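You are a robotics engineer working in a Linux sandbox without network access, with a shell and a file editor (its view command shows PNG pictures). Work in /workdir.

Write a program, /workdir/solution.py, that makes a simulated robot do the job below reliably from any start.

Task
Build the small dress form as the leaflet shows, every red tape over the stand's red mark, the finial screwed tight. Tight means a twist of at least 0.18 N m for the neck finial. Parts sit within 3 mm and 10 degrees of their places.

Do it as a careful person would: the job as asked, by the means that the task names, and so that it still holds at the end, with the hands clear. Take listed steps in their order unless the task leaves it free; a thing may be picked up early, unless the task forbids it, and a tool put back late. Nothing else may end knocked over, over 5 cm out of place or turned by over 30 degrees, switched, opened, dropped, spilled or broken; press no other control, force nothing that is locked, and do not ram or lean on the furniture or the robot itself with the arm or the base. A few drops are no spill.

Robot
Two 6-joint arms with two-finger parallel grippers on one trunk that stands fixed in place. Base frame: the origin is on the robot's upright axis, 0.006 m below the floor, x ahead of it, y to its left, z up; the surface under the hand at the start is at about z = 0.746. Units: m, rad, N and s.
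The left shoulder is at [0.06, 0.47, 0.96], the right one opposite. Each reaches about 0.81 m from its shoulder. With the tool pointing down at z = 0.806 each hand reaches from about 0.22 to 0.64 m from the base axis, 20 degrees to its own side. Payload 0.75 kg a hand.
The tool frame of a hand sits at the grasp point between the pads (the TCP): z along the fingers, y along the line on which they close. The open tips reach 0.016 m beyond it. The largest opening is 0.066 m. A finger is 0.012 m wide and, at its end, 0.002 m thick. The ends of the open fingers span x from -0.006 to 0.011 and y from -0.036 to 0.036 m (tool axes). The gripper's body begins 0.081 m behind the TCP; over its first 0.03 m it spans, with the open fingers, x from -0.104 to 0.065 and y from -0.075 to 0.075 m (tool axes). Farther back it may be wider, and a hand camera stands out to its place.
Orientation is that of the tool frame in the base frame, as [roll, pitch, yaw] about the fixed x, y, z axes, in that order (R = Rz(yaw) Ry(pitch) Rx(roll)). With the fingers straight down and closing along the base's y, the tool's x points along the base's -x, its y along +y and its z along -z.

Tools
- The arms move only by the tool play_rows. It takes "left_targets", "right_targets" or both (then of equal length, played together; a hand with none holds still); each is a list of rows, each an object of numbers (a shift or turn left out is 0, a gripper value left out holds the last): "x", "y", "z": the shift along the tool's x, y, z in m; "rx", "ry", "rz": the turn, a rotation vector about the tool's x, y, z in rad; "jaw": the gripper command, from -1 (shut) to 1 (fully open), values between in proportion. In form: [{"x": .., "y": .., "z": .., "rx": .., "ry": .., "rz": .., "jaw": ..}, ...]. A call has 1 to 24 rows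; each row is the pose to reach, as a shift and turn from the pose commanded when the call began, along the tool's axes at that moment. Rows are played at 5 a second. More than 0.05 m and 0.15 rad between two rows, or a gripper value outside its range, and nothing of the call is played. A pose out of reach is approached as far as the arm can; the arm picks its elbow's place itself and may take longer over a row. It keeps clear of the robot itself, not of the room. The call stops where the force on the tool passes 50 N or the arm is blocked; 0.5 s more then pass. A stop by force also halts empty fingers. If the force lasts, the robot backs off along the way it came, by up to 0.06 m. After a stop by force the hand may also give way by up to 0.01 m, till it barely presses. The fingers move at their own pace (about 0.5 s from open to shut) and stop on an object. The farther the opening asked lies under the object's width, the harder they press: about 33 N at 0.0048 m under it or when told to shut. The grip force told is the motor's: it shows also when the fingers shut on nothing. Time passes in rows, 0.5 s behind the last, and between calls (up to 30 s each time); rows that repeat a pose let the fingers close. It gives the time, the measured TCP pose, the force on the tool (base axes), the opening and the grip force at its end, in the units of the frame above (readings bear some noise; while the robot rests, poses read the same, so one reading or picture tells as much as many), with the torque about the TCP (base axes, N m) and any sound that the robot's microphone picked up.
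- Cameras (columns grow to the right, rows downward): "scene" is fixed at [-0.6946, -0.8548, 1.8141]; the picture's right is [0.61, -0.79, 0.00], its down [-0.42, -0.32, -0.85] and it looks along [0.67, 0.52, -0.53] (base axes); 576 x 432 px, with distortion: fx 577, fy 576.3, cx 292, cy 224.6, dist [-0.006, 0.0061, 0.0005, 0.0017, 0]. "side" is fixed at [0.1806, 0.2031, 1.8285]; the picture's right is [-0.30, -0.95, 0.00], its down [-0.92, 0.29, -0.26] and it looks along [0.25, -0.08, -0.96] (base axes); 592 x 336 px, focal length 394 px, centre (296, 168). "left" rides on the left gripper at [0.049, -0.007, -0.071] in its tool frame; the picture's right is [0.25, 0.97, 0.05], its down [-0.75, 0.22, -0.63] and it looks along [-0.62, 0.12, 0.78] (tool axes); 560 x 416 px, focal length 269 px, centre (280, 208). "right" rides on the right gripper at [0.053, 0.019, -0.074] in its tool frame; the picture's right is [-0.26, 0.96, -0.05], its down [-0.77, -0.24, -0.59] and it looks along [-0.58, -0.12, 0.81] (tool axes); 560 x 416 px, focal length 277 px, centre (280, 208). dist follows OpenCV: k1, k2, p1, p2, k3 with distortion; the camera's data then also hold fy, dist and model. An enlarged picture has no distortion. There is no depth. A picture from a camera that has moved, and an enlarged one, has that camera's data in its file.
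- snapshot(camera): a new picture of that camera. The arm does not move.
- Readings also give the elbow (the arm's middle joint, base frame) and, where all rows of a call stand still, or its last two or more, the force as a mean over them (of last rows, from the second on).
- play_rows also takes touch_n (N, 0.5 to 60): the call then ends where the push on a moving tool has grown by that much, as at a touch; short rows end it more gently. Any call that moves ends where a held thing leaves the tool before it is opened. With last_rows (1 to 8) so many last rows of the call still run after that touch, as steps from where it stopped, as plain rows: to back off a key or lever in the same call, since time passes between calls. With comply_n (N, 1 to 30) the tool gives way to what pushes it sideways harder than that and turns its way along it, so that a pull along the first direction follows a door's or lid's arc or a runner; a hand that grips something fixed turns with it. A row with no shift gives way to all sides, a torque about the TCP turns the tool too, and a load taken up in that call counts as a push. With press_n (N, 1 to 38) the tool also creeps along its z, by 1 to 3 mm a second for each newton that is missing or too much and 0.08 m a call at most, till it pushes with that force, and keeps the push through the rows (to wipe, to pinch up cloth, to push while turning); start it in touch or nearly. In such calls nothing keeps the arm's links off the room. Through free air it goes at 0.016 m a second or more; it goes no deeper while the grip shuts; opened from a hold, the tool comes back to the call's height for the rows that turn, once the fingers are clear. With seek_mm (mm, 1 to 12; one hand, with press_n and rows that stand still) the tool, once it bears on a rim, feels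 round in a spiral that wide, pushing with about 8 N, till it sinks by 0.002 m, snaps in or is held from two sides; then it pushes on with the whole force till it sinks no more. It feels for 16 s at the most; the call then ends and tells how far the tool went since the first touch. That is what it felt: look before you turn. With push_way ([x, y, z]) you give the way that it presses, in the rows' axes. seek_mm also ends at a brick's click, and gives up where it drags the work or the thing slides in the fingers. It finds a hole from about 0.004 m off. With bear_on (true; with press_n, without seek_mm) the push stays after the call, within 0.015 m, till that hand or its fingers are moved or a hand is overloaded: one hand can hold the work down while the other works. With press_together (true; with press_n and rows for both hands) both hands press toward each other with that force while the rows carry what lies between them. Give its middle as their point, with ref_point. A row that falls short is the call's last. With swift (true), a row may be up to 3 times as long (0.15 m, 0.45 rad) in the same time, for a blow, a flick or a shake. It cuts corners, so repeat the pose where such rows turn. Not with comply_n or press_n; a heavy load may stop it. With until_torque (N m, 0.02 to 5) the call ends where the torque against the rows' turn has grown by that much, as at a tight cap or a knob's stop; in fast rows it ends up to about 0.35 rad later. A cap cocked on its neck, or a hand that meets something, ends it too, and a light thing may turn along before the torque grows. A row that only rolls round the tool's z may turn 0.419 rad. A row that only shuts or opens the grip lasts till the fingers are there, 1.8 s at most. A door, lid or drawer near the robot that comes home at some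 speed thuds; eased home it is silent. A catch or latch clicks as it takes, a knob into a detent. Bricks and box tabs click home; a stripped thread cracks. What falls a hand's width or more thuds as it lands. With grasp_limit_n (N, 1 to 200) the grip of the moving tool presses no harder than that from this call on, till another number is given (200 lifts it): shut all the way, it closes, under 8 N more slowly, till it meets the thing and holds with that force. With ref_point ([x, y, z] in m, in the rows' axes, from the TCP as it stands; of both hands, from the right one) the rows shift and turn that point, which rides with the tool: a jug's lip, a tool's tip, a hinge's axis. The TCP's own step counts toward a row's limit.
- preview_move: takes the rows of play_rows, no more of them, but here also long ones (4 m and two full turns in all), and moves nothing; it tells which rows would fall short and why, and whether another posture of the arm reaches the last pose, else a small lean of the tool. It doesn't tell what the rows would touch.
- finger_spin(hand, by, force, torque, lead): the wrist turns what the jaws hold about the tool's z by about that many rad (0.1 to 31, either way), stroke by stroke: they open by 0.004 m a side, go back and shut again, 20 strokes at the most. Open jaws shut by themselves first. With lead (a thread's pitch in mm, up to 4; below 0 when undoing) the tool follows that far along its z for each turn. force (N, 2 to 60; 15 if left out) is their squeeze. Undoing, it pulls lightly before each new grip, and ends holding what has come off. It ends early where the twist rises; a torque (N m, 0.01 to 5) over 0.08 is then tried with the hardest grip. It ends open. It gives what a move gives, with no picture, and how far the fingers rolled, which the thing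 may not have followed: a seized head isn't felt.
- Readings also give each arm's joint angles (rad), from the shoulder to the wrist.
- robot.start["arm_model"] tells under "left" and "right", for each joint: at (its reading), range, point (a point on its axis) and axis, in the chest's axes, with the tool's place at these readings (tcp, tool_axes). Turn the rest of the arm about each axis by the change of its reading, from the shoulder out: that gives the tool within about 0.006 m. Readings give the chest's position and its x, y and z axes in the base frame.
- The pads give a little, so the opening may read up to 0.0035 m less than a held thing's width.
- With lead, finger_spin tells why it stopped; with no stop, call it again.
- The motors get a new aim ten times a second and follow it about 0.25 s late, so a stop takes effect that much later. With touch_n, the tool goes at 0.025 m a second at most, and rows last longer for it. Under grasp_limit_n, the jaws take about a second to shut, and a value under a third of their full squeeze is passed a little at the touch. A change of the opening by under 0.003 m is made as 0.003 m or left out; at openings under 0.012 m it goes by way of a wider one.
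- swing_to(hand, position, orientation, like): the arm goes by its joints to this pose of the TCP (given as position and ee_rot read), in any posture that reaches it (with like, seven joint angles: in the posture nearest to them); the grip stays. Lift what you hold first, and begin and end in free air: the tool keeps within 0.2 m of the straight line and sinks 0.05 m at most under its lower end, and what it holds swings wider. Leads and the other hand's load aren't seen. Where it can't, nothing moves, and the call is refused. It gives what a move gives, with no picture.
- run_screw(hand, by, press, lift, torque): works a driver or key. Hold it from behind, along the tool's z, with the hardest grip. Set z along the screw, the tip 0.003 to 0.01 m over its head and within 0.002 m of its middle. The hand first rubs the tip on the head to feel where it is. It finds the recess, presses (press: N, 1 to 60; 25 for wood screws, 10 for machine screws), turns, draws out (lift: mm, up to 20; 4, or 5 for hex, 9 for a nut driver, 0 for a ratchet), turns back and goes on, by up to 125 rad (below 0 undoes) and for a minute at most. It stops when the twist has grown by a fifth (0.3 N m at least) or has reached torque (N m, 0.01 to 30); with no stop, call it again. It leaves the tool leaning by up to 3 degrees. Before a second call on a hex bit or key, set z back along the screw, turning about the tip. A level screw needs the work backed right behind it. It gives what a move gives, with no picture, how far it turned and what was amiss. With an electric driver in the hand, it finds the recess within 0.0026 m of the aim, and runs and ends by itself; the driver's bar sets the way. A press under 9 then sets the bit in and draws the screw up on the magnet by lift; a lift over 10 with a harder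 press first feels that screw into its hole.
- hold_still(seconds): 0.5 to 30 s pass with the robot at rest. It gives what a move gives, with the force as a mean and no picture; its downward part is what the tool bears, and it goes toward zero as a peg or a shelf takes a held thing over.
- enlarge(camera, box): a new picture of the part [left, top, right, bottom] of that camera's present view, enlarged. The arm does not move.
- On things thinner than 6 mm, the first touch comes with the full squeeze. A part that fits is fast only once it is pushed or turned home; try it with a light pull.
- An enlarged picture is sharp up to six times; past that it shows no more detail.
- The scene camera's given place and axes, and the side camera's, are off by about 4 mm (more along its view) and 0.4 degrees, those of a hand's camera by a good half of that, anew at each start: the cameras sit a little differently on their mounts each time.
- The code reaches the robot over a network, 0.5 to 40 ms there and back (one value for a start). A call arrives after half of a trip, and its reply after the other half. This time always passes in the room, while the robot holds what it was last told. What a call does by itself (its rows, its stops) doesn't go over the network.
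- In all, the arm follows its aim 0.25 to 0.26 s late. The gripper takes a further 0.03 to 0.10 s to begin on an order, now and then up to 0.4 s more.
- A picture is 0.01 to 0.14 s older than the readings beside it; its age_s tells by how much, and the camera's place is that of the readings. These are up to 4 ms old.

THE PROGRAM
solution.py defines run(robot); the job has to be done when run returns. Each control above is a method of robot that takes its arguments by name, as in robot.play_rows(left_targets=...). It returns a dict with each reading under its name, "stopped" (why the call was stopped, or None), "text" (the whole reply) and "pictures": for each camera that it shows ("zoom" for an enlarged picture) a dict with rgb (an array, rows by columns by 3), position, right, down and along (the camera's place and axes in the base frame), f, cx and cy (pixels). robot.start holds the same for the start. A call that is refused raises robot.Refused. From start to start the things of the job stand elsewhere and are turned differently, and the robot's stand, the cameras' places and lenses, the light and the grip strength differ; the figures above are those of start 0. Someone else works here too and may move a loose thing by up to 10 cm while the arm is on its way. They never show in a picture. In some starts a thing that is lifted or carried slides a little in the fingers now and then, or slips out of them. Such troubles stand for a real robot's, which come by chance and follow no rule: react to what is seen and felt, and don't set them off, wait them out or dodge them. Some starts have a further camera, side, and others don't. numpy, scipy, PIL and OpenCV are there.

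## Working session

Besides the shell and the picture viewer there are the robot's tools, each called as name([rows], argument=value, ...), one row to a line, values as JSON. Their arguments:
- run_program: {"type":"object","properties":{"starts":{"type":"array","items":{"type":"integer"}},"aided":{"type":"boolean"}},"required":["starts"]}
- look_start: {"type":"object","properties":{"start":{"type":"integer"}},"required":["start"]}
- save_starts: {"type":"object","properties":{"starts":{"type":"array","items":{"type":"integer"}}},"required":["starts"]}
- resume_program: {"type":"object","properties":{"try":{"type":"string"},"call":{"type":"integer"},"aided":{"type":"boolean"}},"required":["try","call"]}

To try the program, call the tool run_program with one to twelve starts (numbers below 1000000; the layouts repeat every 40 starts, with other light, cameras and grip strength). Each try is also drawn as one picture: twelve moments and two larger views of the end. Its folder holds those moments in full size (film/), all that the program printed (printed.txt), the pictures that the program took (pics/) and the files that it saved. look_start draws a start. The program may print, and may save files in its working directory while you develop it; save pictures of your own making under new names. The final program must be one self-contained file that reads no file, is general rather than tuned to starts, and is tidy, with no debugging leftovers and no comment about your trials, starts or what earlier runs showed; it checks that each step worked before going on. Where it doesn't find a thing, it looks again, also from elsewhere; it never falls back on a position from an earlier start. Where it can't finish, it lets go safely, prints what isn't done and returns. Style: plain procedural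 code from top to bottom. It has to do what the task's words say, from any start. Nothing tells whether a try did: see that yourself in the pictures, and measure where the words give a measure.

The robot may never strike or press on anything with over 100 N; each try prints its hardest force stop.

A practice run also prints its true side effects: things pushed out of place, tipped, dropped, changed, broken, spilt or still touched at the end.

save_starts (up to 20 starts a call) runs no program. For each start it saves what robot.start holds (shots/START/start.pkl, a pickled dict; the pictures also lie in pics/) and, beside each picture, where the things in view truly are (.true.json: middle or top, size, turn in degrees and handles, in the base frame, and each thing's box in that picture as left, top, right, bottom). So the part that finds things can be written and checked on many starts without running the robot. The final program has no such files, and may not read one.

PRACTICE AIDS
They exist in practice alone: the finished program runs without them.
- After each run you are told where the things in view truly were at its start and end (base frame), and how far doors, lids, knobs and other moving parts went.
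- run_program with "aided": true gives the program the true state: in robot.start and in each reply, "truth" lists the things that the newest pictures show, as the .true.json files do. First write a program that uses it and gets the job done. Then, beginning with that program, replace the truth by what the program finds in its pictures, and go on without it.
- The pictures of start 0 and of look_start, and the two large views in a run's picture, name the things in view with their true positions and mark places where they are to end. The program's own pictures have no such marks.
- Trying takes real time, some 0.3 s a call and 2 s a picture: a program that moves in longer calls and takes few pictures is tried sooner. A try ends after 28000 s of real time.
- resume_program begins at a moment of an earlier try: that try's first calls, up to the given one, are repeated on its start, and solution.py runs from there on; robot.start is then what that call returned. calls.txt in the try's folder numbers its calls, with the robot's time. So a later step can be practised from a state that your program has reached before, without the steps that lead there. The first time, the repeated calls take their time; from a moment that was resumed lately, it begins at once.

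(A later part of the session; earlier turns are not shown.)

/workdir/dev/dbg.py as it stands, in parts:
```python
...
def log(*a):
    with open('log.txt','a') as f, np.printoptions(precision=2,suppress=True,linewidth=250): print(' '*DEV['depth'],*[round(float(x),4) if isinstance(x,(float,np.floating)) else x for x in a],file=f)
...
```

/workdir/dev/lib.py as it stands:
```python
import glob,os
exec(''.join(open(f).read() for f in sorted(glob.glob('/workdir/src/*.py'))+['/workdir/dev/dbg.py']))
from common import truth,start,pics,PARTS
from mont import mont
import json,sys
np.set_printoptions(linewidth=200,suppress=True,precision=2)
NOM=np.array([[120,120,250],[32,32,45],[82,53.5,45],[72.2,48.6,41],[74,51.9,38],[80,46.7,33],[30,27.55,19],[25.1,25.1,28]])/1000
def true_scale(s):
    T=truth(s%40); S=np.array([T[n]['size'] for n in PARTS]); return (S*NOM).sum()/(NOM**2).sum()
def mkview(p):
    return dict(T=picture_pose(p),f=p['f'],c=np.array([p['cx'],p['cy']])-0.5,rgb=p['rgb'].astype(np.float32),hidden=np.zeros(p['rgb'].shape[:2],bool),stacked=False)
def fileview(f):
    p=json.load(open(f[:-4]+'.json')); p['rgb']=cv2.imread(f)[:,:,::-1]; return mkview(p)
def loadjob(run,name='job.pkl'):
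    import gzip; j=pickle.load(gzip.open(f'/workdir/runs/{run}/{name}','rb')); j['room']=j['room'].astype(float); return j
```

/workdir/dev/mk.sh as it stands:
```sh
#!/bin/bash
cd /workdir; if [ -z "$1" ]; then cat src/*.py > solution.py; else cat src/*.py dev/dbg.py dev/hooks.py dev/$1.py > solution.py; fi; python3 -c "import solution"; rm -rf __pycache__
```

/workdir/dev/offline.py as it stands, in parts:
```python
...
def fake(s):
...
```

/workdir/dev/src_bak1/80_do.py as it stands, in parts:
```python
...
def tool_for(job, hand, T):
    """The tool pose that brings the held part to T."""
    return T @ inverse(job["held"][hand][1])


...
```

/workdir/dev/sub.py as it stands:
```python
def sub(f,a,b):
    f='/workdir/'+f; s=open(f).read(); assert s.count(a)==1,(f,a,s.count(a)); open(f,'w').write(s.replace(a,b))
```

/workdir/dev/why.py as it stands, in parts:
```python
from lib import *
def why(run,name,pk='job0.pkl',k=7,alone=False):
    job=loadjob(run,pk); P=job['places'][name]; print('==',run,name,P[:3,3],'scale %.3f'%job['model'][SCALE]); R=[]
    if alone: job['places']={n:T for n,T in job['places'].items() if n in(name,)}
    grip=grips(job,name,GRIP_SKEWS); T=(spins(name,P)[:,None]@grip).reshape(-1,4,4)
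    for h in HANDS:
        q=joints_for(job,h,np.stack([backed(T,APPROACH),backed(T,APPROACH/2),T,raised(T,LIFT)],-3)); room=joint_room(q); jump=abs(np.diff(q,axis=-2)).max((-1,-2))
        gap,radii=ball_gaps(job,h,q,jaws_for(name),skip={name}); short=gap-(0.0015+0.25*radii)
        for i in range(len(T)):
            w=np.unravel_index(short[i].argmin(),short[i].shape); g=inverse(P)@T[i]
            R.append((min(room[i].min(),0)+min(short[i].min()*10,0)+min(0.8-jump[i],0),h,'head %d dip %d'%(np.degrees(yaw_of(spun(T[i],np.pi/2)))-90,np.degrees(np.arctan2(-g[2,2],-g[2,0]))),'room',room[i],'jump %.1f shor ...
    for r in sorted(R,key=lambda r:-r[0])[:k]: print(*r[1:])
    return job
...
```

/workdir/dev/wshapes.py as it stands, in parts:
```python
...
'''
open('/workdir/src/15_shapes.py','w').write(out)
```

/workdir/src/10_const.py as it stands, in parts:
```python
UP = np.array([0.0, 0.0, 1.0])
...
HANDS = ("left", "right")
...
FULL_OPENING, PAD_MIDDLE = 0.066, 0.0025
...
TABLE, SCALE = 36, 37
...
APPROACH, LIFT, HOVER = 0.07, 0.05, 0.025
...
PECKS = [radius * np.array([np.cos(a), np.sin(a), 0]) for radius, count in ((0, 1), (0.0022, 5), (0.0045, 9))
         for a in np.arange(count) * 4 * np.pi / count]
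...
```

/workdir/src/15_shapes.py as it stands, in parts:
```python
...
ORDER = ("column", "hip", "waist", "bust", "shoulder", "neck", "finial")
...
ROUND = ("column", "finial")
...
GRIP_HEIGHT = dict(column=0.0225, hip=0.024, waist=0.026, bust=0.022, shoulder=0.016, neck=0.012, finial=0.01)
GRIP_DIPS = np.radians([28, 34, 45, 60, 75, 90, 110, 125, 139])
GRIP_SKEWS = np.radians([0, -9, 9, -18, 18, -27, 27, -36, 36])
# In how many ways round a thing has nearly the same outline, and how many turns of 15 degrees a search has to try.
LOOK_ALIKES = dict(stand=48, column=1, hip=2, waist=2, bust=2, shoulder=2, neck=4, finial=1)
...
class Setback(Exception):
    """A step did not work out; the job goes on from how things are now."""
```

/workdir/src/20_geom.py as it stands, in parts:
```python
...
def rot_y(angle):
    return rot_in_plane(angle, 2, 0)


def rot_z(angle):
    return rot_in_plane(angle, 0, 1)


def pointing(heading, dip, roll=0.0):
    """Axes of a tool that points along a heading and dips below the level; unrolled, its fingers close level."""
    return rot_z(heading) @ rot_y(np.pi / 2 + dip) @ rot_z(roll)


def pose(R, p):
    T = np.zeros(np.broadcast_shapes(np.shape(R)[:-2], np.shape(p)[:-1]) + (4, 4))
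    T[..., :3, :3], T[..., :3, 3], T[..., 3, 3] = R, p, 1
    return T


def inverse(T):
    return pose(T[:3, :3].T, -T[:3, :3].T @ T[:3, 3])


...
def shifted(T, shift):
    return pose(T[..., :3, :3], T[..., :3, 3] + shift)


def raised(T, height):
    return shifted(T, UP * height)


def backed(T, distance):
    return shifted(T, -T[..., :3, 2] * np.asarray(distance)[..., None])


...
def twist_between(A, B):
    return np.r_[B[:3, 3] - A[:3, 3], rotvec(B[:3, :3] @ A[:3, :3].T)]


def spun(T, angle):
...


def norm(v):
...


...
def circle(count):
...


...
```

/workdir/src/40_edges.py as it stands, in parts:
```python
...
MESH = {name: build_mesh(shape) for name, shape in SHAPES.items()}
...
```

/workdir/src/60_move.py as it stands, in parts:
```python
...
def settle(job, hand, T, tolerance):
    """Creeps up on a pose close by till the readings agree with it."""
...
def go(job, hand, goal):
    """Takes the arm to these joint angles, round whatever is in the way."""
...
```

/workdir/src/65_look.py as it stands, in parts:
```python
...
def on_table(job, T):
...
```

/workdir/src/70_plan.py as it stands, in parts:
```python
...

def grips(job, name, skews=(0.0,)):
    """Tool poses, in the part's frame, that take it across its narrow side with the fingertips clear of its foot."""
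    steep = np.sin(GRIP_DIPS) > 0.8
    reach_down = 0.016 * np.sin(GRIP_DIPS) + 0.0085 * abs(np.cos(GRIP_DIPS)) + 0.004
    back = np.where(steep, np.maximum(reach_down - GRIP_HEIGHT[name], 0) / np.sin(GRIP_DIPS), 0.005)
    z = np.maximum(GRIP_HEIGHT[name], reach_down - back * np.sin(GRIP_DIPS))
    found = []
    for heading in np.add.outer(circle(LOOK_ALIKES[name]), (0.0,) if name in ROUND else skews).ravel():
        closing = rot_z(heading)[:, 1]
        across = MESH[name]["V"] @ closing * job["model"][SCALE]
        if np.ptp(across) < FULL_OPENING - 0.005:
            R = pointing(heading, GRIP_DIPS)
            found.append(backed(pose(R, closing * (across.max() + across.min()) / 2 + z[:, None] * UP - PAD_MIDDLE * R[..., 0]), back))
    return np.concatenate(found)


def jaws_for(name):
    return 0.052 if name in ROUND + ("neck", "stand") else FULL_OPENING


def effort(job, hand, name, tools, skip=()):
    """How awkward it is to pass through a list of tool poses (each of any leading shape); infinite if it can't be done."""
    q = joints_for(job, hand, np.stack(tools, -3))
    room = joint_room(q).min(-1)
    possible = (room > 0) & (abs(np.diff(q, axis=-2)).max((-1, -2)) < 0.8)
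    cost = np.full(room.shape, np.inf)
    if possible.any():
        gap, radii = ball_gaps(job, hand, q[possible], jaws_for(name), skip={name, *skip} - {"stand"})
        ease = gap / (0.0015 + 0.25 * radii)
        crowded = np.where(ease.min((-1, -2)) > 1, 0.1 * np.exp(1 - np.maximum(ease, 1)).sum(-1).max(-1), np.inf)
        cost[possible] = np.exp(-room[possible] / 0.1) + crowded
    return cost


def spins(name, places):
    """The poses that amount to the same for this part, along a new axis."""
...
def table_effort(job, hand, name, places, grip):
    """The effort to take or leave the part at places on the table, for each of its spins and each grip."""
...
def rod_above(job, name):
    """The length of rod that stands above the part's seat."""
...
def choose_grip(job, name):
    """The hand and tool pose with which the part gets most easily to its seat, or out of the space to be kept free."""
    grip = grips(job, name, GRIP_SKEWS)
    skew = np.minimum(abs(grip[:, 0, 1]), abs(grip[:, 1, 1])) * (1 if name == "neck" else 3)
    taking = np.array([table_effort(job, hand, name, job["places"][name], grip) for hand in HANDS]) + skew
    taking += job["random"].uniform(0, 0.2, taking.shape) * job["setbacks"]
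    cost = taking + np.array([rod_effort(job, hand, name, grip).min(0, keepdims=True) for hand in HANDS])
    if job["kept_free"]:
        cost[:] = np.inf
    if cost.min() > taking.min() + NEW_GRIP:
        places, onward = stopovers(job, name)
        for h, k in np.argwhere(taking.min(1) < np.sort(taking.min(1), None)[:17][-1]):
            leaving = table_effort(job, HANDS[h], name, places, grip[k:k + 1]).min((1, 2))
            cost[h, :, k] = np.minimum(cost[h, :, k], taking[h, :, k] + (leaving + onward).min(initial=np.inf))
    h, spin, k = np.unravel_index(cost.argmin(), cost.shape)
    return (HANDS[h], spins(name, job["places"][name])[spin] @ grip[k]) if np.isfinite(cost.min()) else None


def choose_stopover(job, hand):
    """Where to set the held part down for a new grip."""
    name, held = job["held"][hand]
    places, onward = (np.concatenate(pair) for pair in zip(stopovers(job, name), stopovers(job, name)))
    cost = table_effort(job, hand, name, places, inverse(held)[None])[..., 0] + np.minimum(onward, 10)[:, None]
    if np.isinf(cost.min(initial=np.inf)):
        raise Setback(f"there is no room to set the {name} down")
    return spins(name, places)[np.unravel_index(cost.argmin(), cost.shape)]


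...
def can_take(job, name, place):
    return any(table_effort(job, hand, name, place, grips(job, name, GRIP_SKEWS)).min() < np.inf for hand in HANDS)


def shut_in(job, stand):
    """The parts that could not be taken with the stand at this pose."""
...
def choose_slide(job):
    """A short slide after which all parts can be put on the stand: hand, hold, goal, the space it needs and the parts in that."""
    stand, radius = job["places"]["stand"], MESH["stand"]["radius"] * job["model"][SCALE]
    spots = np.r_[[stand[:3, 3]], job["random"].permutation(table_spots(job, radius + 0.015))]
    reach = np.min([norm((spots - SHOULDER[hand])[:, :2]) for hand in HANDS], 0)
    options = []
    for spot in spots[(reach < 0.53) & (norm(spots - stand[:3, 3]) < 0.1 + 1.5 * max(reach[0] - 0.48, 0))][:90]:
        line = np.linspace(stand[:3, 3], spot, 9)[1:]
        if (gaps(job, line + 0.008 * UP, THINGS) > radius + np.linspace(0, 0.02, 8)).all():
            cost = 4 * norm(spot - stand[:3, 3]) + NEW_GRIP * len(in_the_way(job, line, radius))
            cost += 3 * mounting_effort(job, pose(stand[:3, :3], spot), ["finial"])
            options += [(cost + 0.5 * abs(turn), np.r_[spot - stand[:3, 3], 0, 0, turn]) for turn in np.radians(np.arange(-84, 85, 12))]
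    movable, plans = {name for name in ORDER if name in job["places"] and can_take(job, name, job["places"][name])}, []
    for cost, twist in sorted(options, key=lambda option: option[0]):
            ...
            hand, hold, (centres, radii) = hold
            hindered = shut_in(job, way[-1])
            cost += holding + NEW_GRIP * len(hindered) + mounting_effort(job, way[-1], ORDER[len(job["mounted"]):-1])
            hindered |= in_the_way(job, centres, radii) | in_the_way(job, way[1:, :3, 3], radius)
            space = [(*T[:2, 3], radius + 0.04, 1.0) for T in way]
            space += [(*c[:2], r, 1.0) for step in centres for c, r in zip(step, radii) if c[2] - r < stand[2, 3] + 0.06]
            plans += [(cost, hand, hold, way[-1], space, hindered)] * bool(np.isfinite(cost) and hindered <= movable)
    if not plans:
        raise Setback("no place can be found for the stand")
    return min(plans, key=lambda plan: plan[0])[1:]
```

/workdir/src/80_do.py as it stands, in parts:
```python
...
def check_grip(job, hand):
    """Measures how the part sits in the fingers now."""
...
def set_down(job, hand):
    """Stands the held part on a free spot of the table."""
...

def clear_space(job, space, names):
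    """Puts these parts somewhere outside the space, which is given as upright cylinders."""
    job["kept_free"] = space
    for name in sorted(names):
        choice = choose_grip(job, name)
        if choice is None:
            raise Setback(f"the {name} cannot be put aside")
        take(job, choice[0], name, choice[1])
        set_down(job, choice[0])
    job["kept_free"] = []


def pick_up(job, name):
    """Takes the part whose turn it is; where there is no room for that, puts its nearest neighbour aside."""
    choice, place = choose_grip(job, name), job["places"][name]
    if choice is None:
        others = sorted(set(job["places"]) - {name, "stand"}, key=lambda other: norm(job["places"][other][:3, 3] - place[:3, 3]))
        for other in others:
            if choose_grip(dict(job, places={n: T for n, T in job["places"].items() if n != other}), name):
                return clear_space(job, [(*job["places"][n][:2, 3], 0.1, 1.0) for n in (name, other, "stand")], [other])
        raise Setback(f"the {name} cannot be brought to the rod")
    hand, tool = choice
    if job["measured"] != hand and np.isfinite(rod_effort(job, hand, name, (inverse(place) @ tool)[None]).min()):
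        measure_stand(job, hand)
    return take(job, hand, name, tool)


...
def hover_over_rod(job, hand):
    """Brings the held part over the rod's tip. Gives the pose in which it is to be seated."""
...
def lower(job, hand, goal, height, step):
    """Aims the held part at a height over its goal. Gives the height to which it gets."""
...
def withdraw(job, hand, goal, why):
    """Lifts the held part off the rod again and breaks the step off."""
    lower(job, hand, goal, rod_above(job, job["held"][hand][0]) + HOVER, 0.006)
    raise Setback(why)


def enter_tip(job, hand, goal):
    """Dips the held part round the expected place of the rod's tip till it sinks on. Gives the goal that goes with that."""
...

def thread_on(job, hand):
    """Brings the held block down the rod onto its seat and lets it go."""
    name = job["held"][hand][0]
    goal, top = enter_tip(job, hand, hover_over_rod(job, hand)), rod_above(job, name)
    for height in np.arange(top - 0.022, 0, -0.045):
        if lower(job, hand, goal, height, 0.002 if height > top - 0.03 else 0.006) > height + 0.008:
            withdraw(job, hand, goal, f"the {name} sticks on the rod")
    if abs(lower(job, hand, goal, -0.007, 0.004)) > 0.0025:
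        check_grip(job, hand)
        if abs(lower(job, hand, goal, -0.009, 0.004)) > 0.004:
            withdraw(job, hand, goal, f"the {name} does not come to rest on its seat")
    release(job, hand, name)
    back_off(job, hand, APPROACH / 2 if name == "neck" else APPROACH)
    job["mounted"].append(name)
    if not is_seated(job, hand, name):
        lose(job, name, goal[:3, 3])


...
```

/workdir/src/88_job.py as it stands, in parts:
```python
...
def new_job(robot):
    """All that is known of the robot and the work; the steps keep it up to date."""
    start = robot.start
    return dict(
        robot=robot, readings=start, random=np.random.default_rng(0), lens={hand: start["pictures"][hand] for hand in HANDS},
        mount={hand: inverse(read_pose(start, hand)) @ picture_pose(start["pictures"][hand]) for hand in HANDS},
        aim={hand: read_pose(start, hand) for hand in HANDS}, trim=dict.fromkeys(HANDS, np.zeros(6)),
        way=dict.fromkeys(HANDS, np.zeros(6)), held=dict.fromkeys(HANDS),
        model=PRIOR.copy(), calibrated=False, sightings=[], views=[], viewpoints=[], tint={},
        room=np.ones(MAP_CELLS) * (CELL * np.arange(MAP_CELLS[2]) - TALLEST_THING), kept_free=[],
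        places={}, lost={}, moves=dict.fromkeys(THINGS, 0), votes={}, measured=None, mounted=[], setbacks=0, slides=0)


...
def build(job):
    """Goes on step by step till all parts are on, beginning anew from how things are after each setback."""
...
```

```bash
cd /workdir/dev && rm -rf src_bak3 && cp -r ../src src_bak3 && python3 - <<'E'
from sub import sub
import re
s=open('/workdir/src/70_plan.py').read()
a=s.index('def grips('); b=s.index('def jaws_for')
s=s[:a]+'''def no_room(job, why):
    """Breaks the step off, and makes do with less clearance from now on."""
    job["clearance"] *= 0.55
    raise Setback(why)


def grips(job, name, skew=0.0, rise=0.0):
    """Tool poses, in the part's frame, that take it across its narrow side with the fingertips clear of its foot."""
    height, points, found = GRIP_HEIGHT[name] + rise, MESH[name]["V"] * job["model"][SCALE], [np.zeros((0, 4, 4))]
    reach_down = 0.016 * np.sin(GRIP_DIPS) + 0.0085 * abs(np.cos(GRIP_DIPS)) + 0.004
    back = np.where(np.sin(GRIP_DIPS) > 0.8, np.maximum(reach_down - height, 0) / np.sin(GRIP_DIPS), 0.008 if rise else 0.005)
    z = np.maximum(height, reach_down - back * np.sin(GRIP_DIPS))
    for heading in circle(LOOK_ALIKES[name]) + skew:
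        closing, R = rot_z(heading)[:, 1], pointing(heading, GRIP_DIPS)
        across = points[points[..., 2] > height - 0.021] @ closing
        if np.ptp(across) < FULL_OPENING - 0.005:
            found.append(backed(pose(R, closing * (across.max() + across.min()) / 2 + z[:, None] * UP - PAD_MIDDLE * R[..., 0]), back))
    return np.concatenate(found)


def all_grips(job, name):
    """The grips, with those for tight corners that are askew or high up, and what speaks against each."""
    skews = GRIP_SKEWS[:1 if name in ROUND else 9 if name == "neck" else None]
    rises = [0.0] + [MESH[name]["height"] * job["model"][SCALE] - 0.006 - GRIP_HEIGHT[name]] * (name in ORDER[:4])
    kinds = [(grips(job, name, skew, rise), abs(skew) * (1 if name == "neck" else 3) + 1.5 * (rise > 0)) for rise in rises for skew in skews]
    return np.concatenate([grip for grip, _ in kinds]), np.concatenate([np.full(len(grip), cost) for grip, cost in kinds])


'''+s[b:]
open('/workdir/src/70_plan.py','w').write(s)
f='src/70_plan.py'
sub(f,'''    possible = (room > 0) & (abs''','''    possible = (room > 0.04 * (job["clearance"] - 1)) & (abs''')
sub(f,'''ease.min((-1, -2)) > 1, 0.1 * np.exp(1 - np.maximum(ease, 1))''','''ease.min((-1, -2)) > job["clearance"], 0.1 * np.exp(1 - np.maximum(ease, 0))''')
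sub(f,'''    grip = grips(job, name, GRIP_SKEWS)
    skew = np.minimum(abs(grip[:, 0, 1]), abs(grip[:, 1, 1])) * (1 if name == "neck" else 3)
    taking = np.array([table_effort(job, hand, name, job["places"][name], grip) for hand in HANDS]) + skew
''','''    grip, drawback = all_grips(job, name)
    taking = np.array([table_effort(job, hand, name, job["places"][name], grip) for hand in HANDS]) + drawback
''')
sub(f,'''    """Where to set the held part down for a new grip."""''','''    """Where to set the held part down for a new grip. One that has slid in the fingers may have to land aslant."""''')
sub(f,'''    cost = table_effort(job, hand, name, places, inverse(held)[None])[..., 0] + np.minimum(onward, 10)[:, None]
    if np.isinf(cost.min(initial=np.inf)):
        raise Setback(f"there is no room to set the {name} down")
    return spins(name, places)[np.unravel_index(cost.argmin(), cost.shape)]
''','''    for slant in (0, 0.08, -0.08, 0.16, -0.16, 0.25, -0.25, 0.35, -0.35):
        grip = raised(inverse(held) @ pose(rot_y(slant), np.zeros(3)), abs(slant) * MESH[name]["radius"])
        cost = table_effort(job, hand, name, places, grip[None])[..., 0] + np.minimum(onward, 10)[:, None]
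        if np.isfinite(cost).any():
            return spins(name, places)[np.unravel_index(cost.argmin(), cost.shape)] @ grip @ held
    return no_room(job, f"there is no room to set the {name} down")
''')
sub(f,'''    return any(table_effort(job, hand, name, place, grips(job, name, GRIP_SKEWS)).min() < np.inf for hand in HANDS)
''','''    return any(np.isfinite(table_effort(job, hand, name, place, grip)).any()
               for grip in (grips(job, name), all_grips(job, name)[0]) for hand in HANDS)
''')
sub(f,'''        raise Setback("no place can be found for the stand")''','''        no_room(job, "no place can be found for the stand")''')
sub(f,'''    stand, radius = job["places"]["stand"], MESH["stand"]["radius"] * job["model"][SCALE]
''','''    stand, radius = job["places"]["stand"], MESH["stand"]["radius"] * job["model"][SCALE]
    for name in shut_in(job, raised(stand, -1.0)):
        no_room(job, f"the {name} cannot be reached")
''')
sub('src/15_shapes.py','GRIP_SKEWS = np.radians([0, -9, 9, -18, 18, -27, 27, -36, 36])','GRIP_SKEWS = np.radians([0, -9, 9, -18, 18, -27, 27, -36, 36, -48, 48, -60, 60, 90])')
sub('src/88_job.py','kept_free=[],','kept_free=[], clearance=1.0,')
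f='src/80_do.py'
sub(f,'''            raise Setback(f"the {name} cannot be put aside")''','''            no_room(job, f"the {name} cannot be put aside")''')
sub(f,'''        raise Setback(f"the {name} cannot be brought to the rod")''','''        no_room(job, f"the {name} cannot be brought to the rod")''')
sub(f,'''    """Lifts the held part off the rod again and breaks the step off."""
    lower(job, hand, goal, rod_above(job, job["held"][hand][0]) + HOVER, 0.006)
''','''    """Lifts the held part off the rod again and breaks the step off. Every other time it is set down for a new grip."""
    lower(job, hand, goal, rod_above(job, job["held"][hand][0]) + HOVER, 0.006)
    if job["setbacks"] % 2:
        set_down(job, hand)
''')
sub(f,'''def thread_on(job, hand):
    """Brings the held block down the rod onto its seat and lets it go."""
    name = job["held"][hand][0]
    goal, top = enter_tip(job, hand, hover_over_rod(job, hand)), rod_above(job, name)
    for height in np.arange(top - 0.022, 0, -0.045):
        if lower(job, hand, goal, height, 0.002 if height > top - 0.03 else 0.006) > height + 0.008:
''','''def enter_square(job, hand, goal):
    """Works the held block on from the rod's round tip to its square, shifting and turning it a little while it sticks."""
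    top = rod_above(job, job["held"][hand][0])
    for aim in spun(shifted(goal, 0.5 * np.array(PECKS[:1] + PECKS[:6])), np.array([0, 0, 0.1, -0.1, 0.2, -0.2, 0])):
        settle(job, hand, tool_for(job, hand, raised(aim, top - 0.006)), 0.0018)
        if lower(job, hand, aim, top - 0.026, 0.002) < top - 0.018:
            return aim
        lower(job, hand, aim, top - 0.006, 0.003)
        check_grip(job, hand)
    return withdraw(job, hand, goal, "the rod's square is not found")


def thread_on(job, hand):
    """Brings the held block down the rod onto its seat and lets it go."""
    name = job["held"][hand][0]
    goal = enter_square(job, hand, enter_tip(job, hand, hover_over_rod(job, hand)))
    for height in np.arange(rod_above(job, name) - 0.045, 0, -0.04):
        if lower(job, hand, goal, height, 0.006) > height + 0.01:
''')
E
grep -n "def loadjob" -A8 lib.py; grep -n "def resumed" -A10 dbg.py
```

```text
14:def loadjob(run,name='job.pkl'):
15-    import gzip; j=pickle.load(gzip.open(f'/workdir/runs/{run}/{name}','rb')); j['room']=j['room'].astype(float); return j
64:def resumed(robot,blob):
65-    import base64,zlib
66-    job=pickle.loads(zlib.decompress(base64.b85decode(blob),31)); job['room']=job['room'].astype(float)
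67-    job['robot']=Spy(robot); DEV['job']=job; job['readings']=job['robot'].hold_still(seconds=0.5); return job
```

```bash
cd /workdir/dev && python3 - <<'E'
from sub import sub
sub('src/70_plan.py','''    for name in shut_in(job, raised(stand, -1.0)):
        no_room(job, f"the {name} cannot be reached")
''','''    for name in ORDER[len(job["mounted"]):]:
        if not can_take(dict(job, places={}), name, job["places"][name]):
            no_room(job, f"the {name} cannot be reached")
''')
sub('dev/lib.py',"j['room']=j['room'].astype(float); return j","j['room']=j['room'].astype(float); j.setdefault('clearance',1.0); return j")
E
cat > sim.py <<'E'
from offline import *
import lib
G=choose_grip.__globals__
def ftake(job,h,n,T):
    g=inverse(job['places'].pop(n))@T; job['held'][h]=(n,inverse(g)); sk=round(np.degrees(np.arcsin(min(abs(g[:2 if n=='neck' else 1,1]))))) if n not in ROUND else 0
    o.append(' %s:%s%d%s%s'%(n[:2],h[0].upper(),round(np.degrees(np.arctan2(-g[2,2],-g[2,0]))),'s%d'%sk if sk else '','^'*bool(g[2,3]>GRIP_HEIGHT[n]+0.0095)))
def fput(job,h):
    n=job['held'][h][0]; job['places'][n]=on_table(job,choose_stopover(job,h)); job['held'][h]=None; o.append('>')
def fon(job,h): job['mounted'].append(job['held'][h][0]); job['held'][h]=None
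def fslide(job):
    h,hold,goal,space,names=choose_slide(job); tw=twist_between(job['places']['stand'],goal); G['clear_space'](job,space,names)
    o.append(' [S%s %dmm %d° %ds]'%(h[0],norm(tw[:3])*1000,np.degrees(tw[5]),time.time()-t)); job['places']['stand']=goal
_nr=no_room
def fnr(job,why): o.append(' !(%s)'%why[-32:]); _nr(job,why)
G.update(take=ftake,set_down=fput,thread_on=fon,screw_on=fon,slide_stand=fslide,no_room=fnr,measure_stand=lambda *a:None,way_round_known=lambda *a:True,set_jaws=lambda *a:None)
for a in sys.argv[1:]:
    try: job=fake(int(a)) if a.isdigit() else loadjob(a,'job0.pkl')
    except KeyError: print(a,'no data'); continue
    o=[]; t=time.time()
    try: build(job)
    except (Setback,RuntimeError) as e: o.append(' FAIL '+repr(e)[:60])
    print(a,'%ds'%(time.time()-t),''.join(o),flush=True)
E
head -13 lib.py; (timeout 500 python3 sim.py 029_start4 029_start9 > a.txt 2>&1 &) ; timeout 500 python3 sim.py 029_start10 029_start17; sleep 20; cat a.txt
```

```text
import glob,os
exec(''.join(open(f).read() for f in sorted(glob.glob('/workdir/src/*.py'))+['/workdir/dev/dbg.py']))
from common import truth,start,pics,PARTS
from mont import mont
import json,sys
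np.set_printoptions(linewidth=200,suppress=True,precision=2)
NOM=np.array([[120,120,250],[32,32,45],[82,53.5,45],[72.2,48.6,41],[74,51.9,38],[80,46.7,33],[30,27.55,19],[25.1,25.1,28]])/1000
def true_scale(s):
    T=truth(s%40); S=np.array([T[n]['size'] for n in PARTS]); return (S*NOM).sum()/(NOM**2).sum()
def mkview(p):
    return dict(T=picture_pose(p),f=p['f'],c=np.array([p['cx'],p['cy']])-0.5,rgb=p['rgb'].astype(np.float32),hidden=np.zeros(p['rgb'].shape[:2],bool),stacked=False)
def fileview(f):
    p=json.load(open(f[:-4]+'.json')); p['rgb']=cv2.imread(f)[:,:,::-1]; return mkview(p)
029_start10 16s  [Sl 23mm 0° 6s] co:L45^> co:L34 hi:R45> hi:L34 wa:L45 bu:R45> bu:L45 sh:L110 ne:L90 fi:L75^> fi:L90^
029_start17 11s  [Sr 50mm 0° 4s] co:R34 hi:R34 wa:L34s27> wa:L34 bu:R125> bu:R45 sh:L60 ne:R125 fi:R125^> fi:L90^
029_start4 15s  [Sl 81mm 12° 3s] co:R34 hi:R110> hi:L34 wa:L110s36^> wa:R90> wa:L34 bu:L60s9 sh:R125> sh:L125 ne:R125> ne:L60^ fi:L90^
029_start9 11s  !(the column cannot be reached) [Sl 64mm 0° 3s] co:L34^ hi:L34 wa:R28s9 bu:L60 sh:R45> sh:L125 ne:R125> ne:L125 fi:L90^
```

```bash
cd /workdir && dev/mk.sh t10 && cat > dev/sumr.sh <<'E'
#!/bin/bash
# usage: sumr.sh RUNNUMBER
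cd /workdir/runs; for d in $(ls -d $1_start* | sort -t t -k3 -n); do echo "== $d $(grep -c . $d/calls.txt) calls: $(grep -E 'SETBACK|Traceback' $d/log.txt | sed 's/ *SETBACK //; s/ is not where it should be/?/; s/ the / /' | tr '\n' ';' | cut -c1-400) | $(tail -1 $d/printed.txt | cut -c1-100)"; done
E
chmod +x dev/sumr.sh
```

```text
(no output)
```

run_program(starts=[4,9,10,17,11,12,14,15,16,18,19,20], aided=true)

```text
start 4: the program ran to its end; ended at 1134 s after 728 calls; force stops 0; side effects: none; picture: runs/030_start4/film.png
truly, at the start (base frame, m): dress form stand middle [0.471, 0.075, 0.869], turned -31.0 degrees; turned column middle [0.571, -0.189, 0.761], turned -60.0 degrees; hip block middle [0.295, -0.232, 0.761], turned -5.0 degrees; waist block middle [0.611, 0.283, 0.759], turned -101.0 degrees; bust block middle [0.539, 0.277, 0.757], turned 95.0 degrees; shoulder block middle [0.559, -0.068, 0.755], turned 79.0 degrees; neck block middle [0.436, -0.125, 0.747], turned 148.0 degrees; neck finial middle [0.386, 0.272, 0.752], turned 171.0 degrees; floss box middle [0.262, -0.453, 0.746], turned 28.0 degrees; needle box middle [0.399, -0.481, 0.745], turned -15.0 degrees
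truly, at the end (base frame, m): dress form stand middle [0.416, 0.113, 0.869], turned -21.0 degrees; turned column middle [0.416, 0.113, 0.782], turned -79.0 degrees; hip block middle [0.417, 0.115, 0.83], turned -23.0 degrees; waist block middle [0.416, 0.114, 0.875], turned -19.0 degrees; bust block middle [0.415, 0.11, 0.917], turned -21.0 degrees; shoulder block middle [0.416, 0.112, 0.954], turned -21.0 degrees; neck block middle [0.416, 0.112, 0.982], turned -21.0 degrees; neck finial middle [0.416, 0.113, 1.007], turned -53.0 degrees; floss box middle [0.262, -0.453, 0.746], turned 28.0 degrees; needle box middle [0.399, -0.481, 0.745], turned -15.0 degrees; pink mailer left inner wall middle [0.33, -0.59, 0.739], turned to 0.0 degrees (shut 90.0, open 0.0)
truly, parts that move: pink mailer left inner wall turns from 90 (shut) to 0 (open) degrees: 0 at the start, 0 to 0 on the way, 0 at the end; pink mailer left wall top turns from 90 (shut) to 0 (open) degrees: 0 at the start, 0 to 0 on the way, 0 at the end; pink mailer left front ear turns from 90 (shut) to 0 (open) degrees: -0 at the start, -0 to -0 on the way, -0 at the end; pink mailer left outer wall turns from 90 (shut) to 0 (open) degrees: -0 at the start, -0 to -0 on the way, -0 at the end; pink mailer left back ear turns from 90 (shut) to 0 (open) degrees: 0 at the start, 0 to 0 on the way, 0 at the end
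The dress form is built and its finial is tight.

start 9: the program ran to its end; ended at 689 s after 473 calls; force stops 0; side effects: none; picture: runs/030_start9/film.png
truly, at the start (base frame, m): dress form stand middle [0.517, 0.113, 0.861], turned 95.0 degrees; turned column middle [0.733, 0.185, 0.754], turned -1.0 degrees; hip block middle [0.301, -0.148, 0.754], turned 78.0 degrees; waist block middle [0.512, -0.083, 0.752], turned -6.0 degrees; bust block middle [0.548, 0.31, 0.75], turned -109.0 degrees; shoulder block middle [0.639, -0.142, 0.748], turned -12.0 degrees; neck block middle [0.622, -0.223, 0.74], turned -6.0 degrees; neck finial middle [0.399, -0.015, 0.745], turned -36.0 degrees; grey thread cone middle [0.698, 0.301, 0.792], turned -49.0 degrees
truly, at the end (base frame, m): dress form stand middle [0.518, 0.112, 0.861], turned 95.0 degrees; turned column middle [0.519, 0.112, 0.775], turned -6.0 degrees; hip block middle [0.516, 0.111, 0.822], turned 96.0 degrees; waist block middle [0.517, 0.112, 0.867], turned 95.0 degrees; bust block middle [0.522, 0.112, 0.909], turned 95.0 degrees; shoulder block middle [0.519, 0.112, 0.946], turned 95.0 degrees; neck block middle [0.519, 0.112, 0.973], turned 95.0 degrees; neck finial middle [0.399, -0.015, 0.745], turned -36.0 degrees; needle box middle [0.18, -0.504, 0.739], turned -59.0 degrees; pink mailer left inner wall middle [0.127, -0.547, 0.732], turned to 0.0 degrees (shut 90.0, open 0.0)
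truly, parts that move: pink mailer left inner wall turns from 90 (shut) to 0 (open) degrees: 0 at the start, 0 to 0 on the way, 0 at the end
setback: the column cannot be reached
setback: the column cannot be reached
setback: the column cannot be reached
setback: the column cannot be reached
setback: the finial cannot be brought to the rod
setback: the finial cannot be brought to the rod
setback: the finial cannot be brought to the rod
setback: the finial cannot be brought to the rod
setback: the finial cannot be brought to the rod
setback: the finial cannot be brought to the rod
setback: the finial cannot be brought to the rod
setback: the finial cannot be brought to the rod
setback: the finial cannot be brought to the rod
setback: the finial cannot be brought to the rod
Not done: the finial cannot be brought to the rod. Not on the stand: finial.

start 10: the program ran to its end; ended at 1042 s after 706 calls; force stops 0; side effects: none; picture: runs/030_start10/film.png
truly, at the start (base frame, m): dress form stand middle [0.334, 0.181, 0.865], turned 43.0 degrees; turned column middle [0.192, 0.107, 0.764], turned 21.0 degrees; hip block middle [0.611, -0.144, 0.764], turned -127.0 degrees; waist block middle [0.363, 0.071, 0.762], turned -9.0 degrees; bust block middle [0.525, -0.039, 0.761], turned -160.0 degrees; shoulder block middle [0.288, 0.37, 0.758], turned 71.0 degrees; neck block middle [0.535, 0.154, 0.751], turned -146.0 degrees; neck finial middle [0.207, 0.221, 0.756], turned -58.0 degrees; floss box middle [0.598, -0.434, 0.752], turned 10.0 degrees; dress form leaflet middle [0.464, 0.469, 0.877], turned -56.0 degrees
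truly, at the end (base frame, m): dress form stand middle [0.356, 0.215, 0.865], turned 42.0 degrees; turned column middle [0.357, 0.215, 0.784], turned -144.0 degrees; hip block middle [0.355, 0.217, 0.828], turned 41.0 degrees; waist block middle [0.355, 0.215, 0.871], turned 41.0 degrees; bust block middle [0.358, 0.212, 0.91], turned 42.0 degrees; shoulder block middle [0.356, 0.214, 0.945], turned 42.0 degrees; neck block middle [0.356, 0.215, 0.97], turned 41.0 degrees; neck finial middle [0.356, 0.215, 0.993], turned 40.0 degrees; dress form leaflet middle [0.464, 0.469, 0.877], turned -56.0 degrees
truly, parts that move: pink mailer left inner wall turns from 90 (shut) to 0 (open) degrees: 0 at the start, 0 to 0 on the way, 0 at the end; pink mailer left wall top turns from 90 (shut) to 0 (open) degrees: 0 at the start, 0 to 0 on the way, 0 at the end; pink mailer left outer wall turns from 90 (shut) to 0 (open) degrees: -0 at the start, -0 to -0 on the way, -0 at the end
setback: the hip is not where it should be
The dress form is built and its finial is tight.

start 17: the program ran to its end; ended at 1004 s after 686 calls; force stops 0; side effects: none; picture: runs/030_start17/film.png
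truly, at the start (base frame, m): dress form stand middle [0.382, 0.007, 0.871], turned 26.0 degrees; turned column middle [0.488, -0.102, 0.761], turned 58.0 degrees; hip block middle [0.502, -0.201, 0.761], turned 9.0 degrees; waist block middle [0.528, 0.12, 0.759], turned -98.0 degrees; bust block middle [0.258, -0.262, 0.757], turned -82.0 degrees; shoulder block middle [0.314, 0.276, 0.755], turned -76.0 degrees; neck block middle [0.361, -0.183, 0.747], turned 78.0 degrees; neck finial middle [0.272, -0.132, 0.752], turned 0.0 degrees; grey thread cone middle [0.569, -0.368, 0.797], turned -171.0 degrees; dress form leaflet middle [0.687, 0.198, 0.876], turned -97.0 degrees; pencil cup middle [0.671, -0.208, 0.784], turned -167.0 degrees
truly, at the end (base frame, m): dress form stand middle [0.339, 0.064, 0.871], turned 25.0 degrees; turned column middle [0.339, 0.064, 0.783], turned 141.0 degrees; hip block middle [0.338, 0.066, 0.831], turned 26.0 degrees; waist block middle [0.338, 0.065, 0.878], turned 25.0 degrees; bust block middle [0.34, 0.061, 0.92], turned 27.0 degrees; shoulder block middle [0.339, 0.064, 0.958], turned 25.0 degrees; neck block middle [0.338, 0.064, 0.986], turned 25.0 degrees; neck finial middle [0.339, 0.064, 1.012], turned 22.0 degrees; floss box middle [0.201, -0.622, 0.745], turned -63.0 degrees; needle box middle [0.327, -0.636, 0.745], turned 38.0 degrees
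The dress form is built and its finial is tight.

start 11: the program ran to its end; ended at 1026 s after 721 calls; force stops 0; side effects: none; picture: runs/030_start11/film.png
truly, at the start (base frame, m): dress form stand middle [0.409, 0.05, 0.864], turned -95.0 degrees; turned column middle [0.293, 0.053, 0.767], turned 0.0 degrees; hip block middle [0.412, -0.246, 0.767], turned -18.0 degrees; waist block middle [0.421, 0.231, 0.765], turned 41.0 degrees; bust block middle [0.22, -0.299, 0.764], turned 119.0 degrees; shoulder block middle [0.256, 0.387, 0.761], turned -91.0 degrees; neck block middle [0.332, -0.063, 0.755], turned 147.0 degrees; neck finial middle [0.201, 0.013, 0.759], turned 16.0 degrees; black thread cone middle [0.627, -0.326, 0.802], turned 117.0 degrees; needle box middle [0.314, -0.553, 0.754], turned 11.0 degrees; floss box middle [0.198, -0.518, 0.755], turned -43.0 degrees; dress form leaflet middle [0.619, 0.241, 0.872], turned -92.0 degrees
truly, at the end (base frame, m): dress form stand middle [0.42, 0.081, 0.864], turned -109.0 degrees; turned column middle [0.421, 0.081, 0.786], turned 113.0 degrees; hip block middle [0.422, 0.081, 0.828], turned -110.0 degrees; waist block middle [0.421, 0.081, 0.869], turned -110.0 degrees; bust block middle [0.417, 0.082, 0.906], turned -110.0 degrees; shoulder block middle [0.42, 0.081, 0.94], turned -111.0 degrees; neck block middle [0.42, 0.081, 0.964], turned -111.0 degrees; neck finial middle [0.42, 0.081, 0.986], turned -91.0 degrees; floss box middle [0.198, -0.518, 0.755], turned -43.0 degrees; needle box middle [0.314, -0.553, 0.754], turned 11.0 degrees
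truly, parts that move: pink mailer left inner wall turns from 90 (shut) to 0 (open) degrees: 0 at the start, 0 to 0 on the way, 0 at the end; pink mailer left wall top turns from 90 (shut) to 0 (open) degrees: 0 at the start, 0 to 0 on the way, 0 at the end; pink mailer left outer wall turns from 90 (shut) to 0 (open) degrees: -0 at the start, -0 to -0 on the way, -0 at the end; pink mailer left front ear turns from 90 (shut) to 0 (open) degrees: -0 at the start, -0 to -0 on the way, -0 at the end; pink mailer left back ear turns from 90 (shut) to 0 (open) degrees: 0 at the start, 0 to 0 on the way, 0 at the end
setback: the column is not where it should be
The dress form is built and its finial is tight.

start 12: the program ran to its end; ended at 956 s after 659 calls; force stops 0; side effects: none; picture: runs/030_start12/film.png
truly, at the start (base frame, m): dress form stand middle [0.423, -0.038, 0.866], turned -106.0 degrees; turned column middle [0.323, 0.011, 0.764], turned 97.0 degrees; hip block middle [0.346, -0.278, 0.764], turned -148.0 degrees; waist block middle [0.478, 0.188, 0.762], turned 12.0 degrees; bust block middle [0.462, 0.313, 0.761], turned -8.0 degrees; shoulder block middle [0.352, -0.407, 0.758], turned 56.0 degrees; neck block middle [0.556, -0.153, 0.751], turned 11.0 degrees; neck finial middle [0.494, 0.071, 0.756], turned 164.0 degrees; dress form leaflet middle [0.693, 0.093, 0.881], turned -103.0 degrees
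truly, at the end (base frame, m): dress form stand middle [0.388, -0.079, 0.866], turned -107.0 degrees; turned column middle [0.388, -0.079, 0.784], turned 174.0 degrees; hip block middle [0.39, -0.08, 0.829], turned -108.0 degrees; waist block middle [0.388, -0.08, 0.871], turned -107.0 degrees; bust block middle [0.385, -0.079, 0.91], turned -105.0 degrees; shoulder block middle [0.387, -0.08, 0.945], turned -109.0 degrees; neck block middle [0.388, -0.08, 0.971], turned -109.0 degrees; neck finial middle [0.388, -0.079, 0.994], turned -45.0 degrees; black thread cone middle [0.422, -0.579, 0.806], turned 153.0 degrees; needle box middle [0.301, -0.658, 0.76], turned -4.0 degrees
The dress form is built and its finial is tight.

start 14: the program ran to its end; ended at 975 s after 648 calls; force stops 0; side effects: none; picture: runs/030_start14/film.png
truly, at the start (base frame, m): dress form stand middle [0.364, -0.032, 0.874], turned 3.0 degrees; turned column middle [0.506, -0.124, 0.765], turned 49.0 degrees; hip block middle [0.48, 0.051, 0.765], turned -98.0 degrees; waist block middle [0.415, -0.233, 0.763], turned 95.0 degrees; bust block middle [0.452, 0.141, 0.761], turned -167.0 degrees; shoulder block middle [0.244, -0.343, 0.758], turned -13.0 degrees; neck block middle [0.501, -0.283, 0.751], turned 113.0 degrees; neck finial middle [0.244, -0.162, 0.756], turned -61.0 degrees; grey thread cone middle [0.642, -0.364, 0.805], turned -74.0 degrees; dress form leaflet middle [0.664, 0.159, 0.877], turned -95.0 degrees
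truly, at the end (base frame, m): dress form stand middle [0.352, -0.064, 0.874], turned 2.0 degrees; turned column middle [0.352, -0.064, 0.786], turned 127.0 degrees; hip block middle [0.352, -0.062, 0.834], turned 2.0 degrees; waist block middle [0.352, -0.063, 0.88], turned 2.0 degrees; bust block middle [0.351, -0.067, 0.923], turned 1.0 degrees; shoulder block middle [0.352, -0.065, 0.961], turned 2.0 degrees; neck block middle [0.352, -0.064, 0.989], turned 1.0 degrees; neck finial middle [0.352, -0.064, 1.014], turned -27.0 degrees; needle box middle [0.349, -0.62, 0.748], turned 13.0 degrees
truly, parts that move: pink mailer left inner wall turns from 90 (shut) to 0 (open) degrees: 0 at the start, 0 to 0 on the way, 0 at the end; pink mailer left wall top turns from 90 (shut) to 0 (open) degrees: 0 at the start, 0 to 0 on the way, 0 at the end
setback: the waist is not where it should be
setback: the waist is not where it should be
setback: the bust is not where it should be
The dress form is built and its finial is tight.

start 15: the program ran to its end; ended at 951 s after 653 calls; force stops 0; side effects: none; picture: runs/030_start15/film.png
truly, at the start (base frame, m): dress form stand middle [0.504, 0.107, 0.864], turned -119.0 degrees; turned column middle [0.521, -0.071, 0.763], turned 142.0 degrees; hip block middle [0.33, 0.035, 0.763], turned 0.0 degrees; waist block middle [0.538, 0.328, 0.761], turned -19.0 degrees; bust block middle [0.297, -0.18, 0.759], turned 59.0 degrees; shoulder block middle [0.374, 0.198, 0.757], turned 141.0 degrees; neck block middle [0.327, 0.342, 0.75], turned 158.0 degrees; neck finial middle [0.292, -0.018, 0.755], turned 174.0 degrees; grey thread cone middle [0.516, 0.482, 0.803], turned 136.0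 degrees; dress form leaflet middle [0.734, 0.314, 0.876], turned -95.0 degrees
truly, at the end (base frame, m): dress form stand middle [0.449, 0.106, 0.864], turned 171.0 degrees; turned column middle [0.449, 0.106, 0.783], turned 119.0 degrees; hip block middle [0.448, 0.104, 0.827], turned 171.0 degrees; waist block middle [0.449, 0.105, 0.869], turned 171.0 degrees; bust block middle [0.45, 0.109, 0.908], turned 172.0 degrees; shoulder block middle [0.449, 0.107, 0.943], turned 170.0 degrees; neck block middle [0.449, 0.106, 0.969], turned 170.0 degrees; neck finial middle [0.449, 0.106, 0.992], turned 60.0 degrees; floss box middle [0.258, -0.419, 0.764], turned -12.0 degrees; needle box middle [0.382, -0.468, 0.748], turned 141.0 degrees; pink mailer left inner wall middle [0.313, -0.588, 0.742], turned to 0.0 degrees (shut 90.0, open 0.0); pink mailer left wall top middle [0.308, -0.625, 0.742], turned to 0.0 degrees (shut 90.0, open 0.0); grey thread cone middle [0.516, 0.482, 0.803], turned 136.0 degrees
truly, parts that move: pink mailer left inner wall turns from 90 (shut) to 0 (open) degrees: 0 at the start, 0 to 0 on the way, 0 at the end; pink mailer left wall top turns from 90 (shut) to 0 (open) degrees: 0 at the start, 0 to 0 on the way, 0 at the end; pink mailer left front ear turns from 90 (shut) to 0 (open) degrees: -0 at the start, -0 to -0 on the way, -0 at the end; pink mailer left outer wall turns from 90 (shut) to 0 (open) degrees: -0 at the start, -0 to -0 on the way, -0 at the end
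The dress form is built and its finial is tight.

start 16: the program ran to its end; ended at 1335 s after 930 calls; force stops 0; side effects: none; picture: runs/030_start16/film.png
truly, at the start (base frame, m): dress form stand middle [0.385, 0.005, 0.861], turned -166.0 degrees; turned column middle [0.386, -0.303, 0.755], turned -137.0 degrees; hip block middle [0.477, 0.162, 0.755], turned -166.0 degrees; waist block middle [0.576, -0.266, 0.753], turned -22.0 degrees; bust block middle [0.601, 0.246, 0.752], turned 0.0 degrees; shoulder block middle [0.57, -0.122, 0.749], turned -38.0 degrees; neck block middle [0.302, -0.204, 0.742], turned 115.0 degrees; neck finial middle [0.577, 0.153, 0.746], turned -135.0 degrees
truly, at the end (base frame, m): dress form stand middle [0.38, 0.067, 0.861], turned -170.0 degrees; turned column middle [0.38, 0.066, 0.776], turned -171.0 degrees; hip block middle [0.38, 0.064, 0.822], turned -171.0 degrees; waist block middle [0.38, 0.066, 0.867], turned -172.0 degrees; bust block middle [0.379, 0.07, 0.908], turned -170.0 degrees; shoulder block middle [0.38, 0.067, 0.944], turned -172.0 degrees; neck block middle [0.38, 0.066, 0.971], turned -172.0 degrees; neck finial middle [0.38, 0.067, 0.995], turned 165.0 degrees; floss box middle [0.288, -0.529, 0.741], turned -36.0 degrees
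truly, parts that move: pink mailer left inner wall turns from 90 (shut) to 0 (open) degrees: 0 at the start, 0 to 0 on the way, 0 at the end; pink mailer left wall top turns from 90 (shut) to 0 (open) degrees: 0 at the start, 0 to 0 on the way, 0 at the end; pink mailer left outer wall turns from 90 (shut) to 0 (open) degrees: -0 at the start, -0 to -0 on the way, -0 at the end; pink mailer left back ear turns from 90 (shut) to 0 (open) degrees: 0 at the start, 0 to 0 on the way, 0 at the end
setback: the waist is not where it should be
setback: the rod's tip is not found
The dress form is built and its finial is tight.

start 18: the program ran to its end; ended at 687 s after 426 calls; force stops 0; side effects: df bust was dropped, not set down; picture: runs/030_start18/film.png
truly, at the start (base frame, m): dress form stand middle [0.332, -0.191, 0.857], turned -122.0 degrees; turned column middle [0.435, 0.019, 0.76], turned 150.0 degrees; hip block middle [0.489, 0.171, 0.76], turned -11.0 degrees; waist block middle [0.537, -0.158, 0.758], turned 37.0 degrees; bust block middle [0.474, -0.395, 0.756], turned -164.0 degrees; shoulder block middle [0.298, -0.466, 0.754], turned -149.0 degrees; neck block middle [0.296, -0.306, 0.747], turned 109.0 degrees; neck finial middle [0.507, -0.33, 0.752], turned -129.0 degrees
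truly, at the end (base frame, m): dress form stand middle [0.332, -0.191, 0.857], turned -122.0 degrees; turned column middle [0.333, -0.19, 0.779], turned -133.0 degrees; hip block middle [0.335, -0.192, 0.821], turned -122.0 degrees; waist block middle [0.334, -0.191, 0.862], turned -121.0 degrees; bust block middle [0.478, -0.36, 0.762], turned -165.0 degrees; shoulder block middle [0.298, -0.466, 0.754], turned -149.0 degrees; neck block middle [0.296, -0.306, 0.747], turned 109.0 degrees; neck finial middle [0.519, -0.308, 0.752], turned -128.0 degrees
setback: the column is not where it should be
setback: the hip is not where it should be
setback: the hip has slid too far in the fingers
setback: the hip is not where it should be
setback: the bust is not where it should be
Not done: the bust cannot be found. Not on the stand: bust, shoulder, neck, finial.

start 19: the program ran to its end; ended at 990 s after 703 calls; force stops 0; side effects: none; picture: runs/030_start19/film.png
truly, at the start (base frame, m): dress form stand middle [0.382, 0.086, 0.855], turned 172.0 degrees; turned column middle [0.511, -0.048, 0.759], turned -34.0 degrees; hip block middle [0.386, -0.262, 0.759], turned 65.0 degrees; waist block middle [0.447, 0.353, 0.757], turned 38.0 degrees; bust block middle [0.404, 0.247, 0.755], turned 144.0 degrees; shoulder block middle [0.623, -0.091, 0.753], turned -89.0 degrees; neck block middle [0.362, -0.075, 0.746], turned 30.0 degrees; neck finial middle [0.226, 0.162, 0.751], turned 83.0 degrees; dress form leaflet middle [0.635, 0.254, 0.878], turned -99.0 degrees
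truly, at the end (base frame, m): dress form stand middle [0.384, 0.085, 0.855], turned 168.0 degrees; turned column middle [0.385, 0.086, 0.777], turned 29.0 degrees; hip block middle [0.384, 0.084, 0.82], turned 167.0 degrees; waist block middle [0.384, 0.084, 0.86], turned 166.0 degrees; bust block middle [0.385, 0.089, 0.898], turned 167.0 degrees; shoulder block middle [0.384, 0.086, 0.931], turned 167.0 degrees; neck block middle [0.385, 0.086, 0.956], turned 167.0 degrees; neck finial middle [0.384, 0.085, 0.978], turned 29.0 degrees; floss box middle [0.246, -0.511, 0.746], turned 3.0 degrees
truly, parts that move: pink mailer left inner wall turns from 90 (shut) to 0 (open) degrees: 0 at the start, 0 to 0 on the way, 0 at the end; pink mailer left wall top turns from 90 (shut) to 0 (open) degrees: 0 at the start, 0 to 0 on the way, 0 at the end
setback: the neck has slid too far in the fingers
The dress form is built and its finial is tight.

start 20: the program ran to its end; ended at 1080 s after 737 calls; force stops 0; side effects: none; picture: runs/030_start20/film.png
truly, at the start (base frame, m): dress form stand middle [0.459, -0.012, 0.857], turned 136.0 degrees; turned column middle [0.619, -0.091, 0.762], turned -1.0 degrees; hip block middle [0.298, 0.411, 0.762], turned -154.0 degrees; waist block middle [0.459, 0.303, 0.76], turned 39.0 degrees; bust block middle [0.488, -0.153, 0.759], turned 108.0 degrees; shoulder block middle [0.358, -0.22, 0.757], turned 91.0 degrees; neck block middle [0.392, -0.116, 0.75], turned -40.0 degrees; neck finial middle [0.309, 0.211, 0.754], turned -132.0 degrees
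truly, at the end (base frame, m): dress form stand middle [0.346, -0.04, 0.857], turned 116.0 degrees; turned column middle [0.346, -0.041, 0.781], turned 11.0 degrees; hip block middle [0.344, -0.041, 0.823], turned 116.0 degrees; waist block middle [0.345, -0.041, 0.863], turned 116.0 degrees; bust block middle [0.349, -0.039, 0.899], turned 115.0 degrees; shoulder block middle [0.347, -0.04, 0.932], turned 115.0 degrees; neck block middle [0.346, -0.04, 0.956], turned 114.0 degrees; neck finial middle [0.346, -0.04, 0.978], turned -50.0 degrees; floss box middle [0.341, -0.537, 0.782], turned 95.0 degrees
truly, parts that move: pink mailer left inner wall turns from 90 (shut) to 0 (open) degrees: 0 at the start, 0 to 0 on the way, 0 at the end
setback: the finial is not where it should be
The dress form is built and its finial is tight.
```

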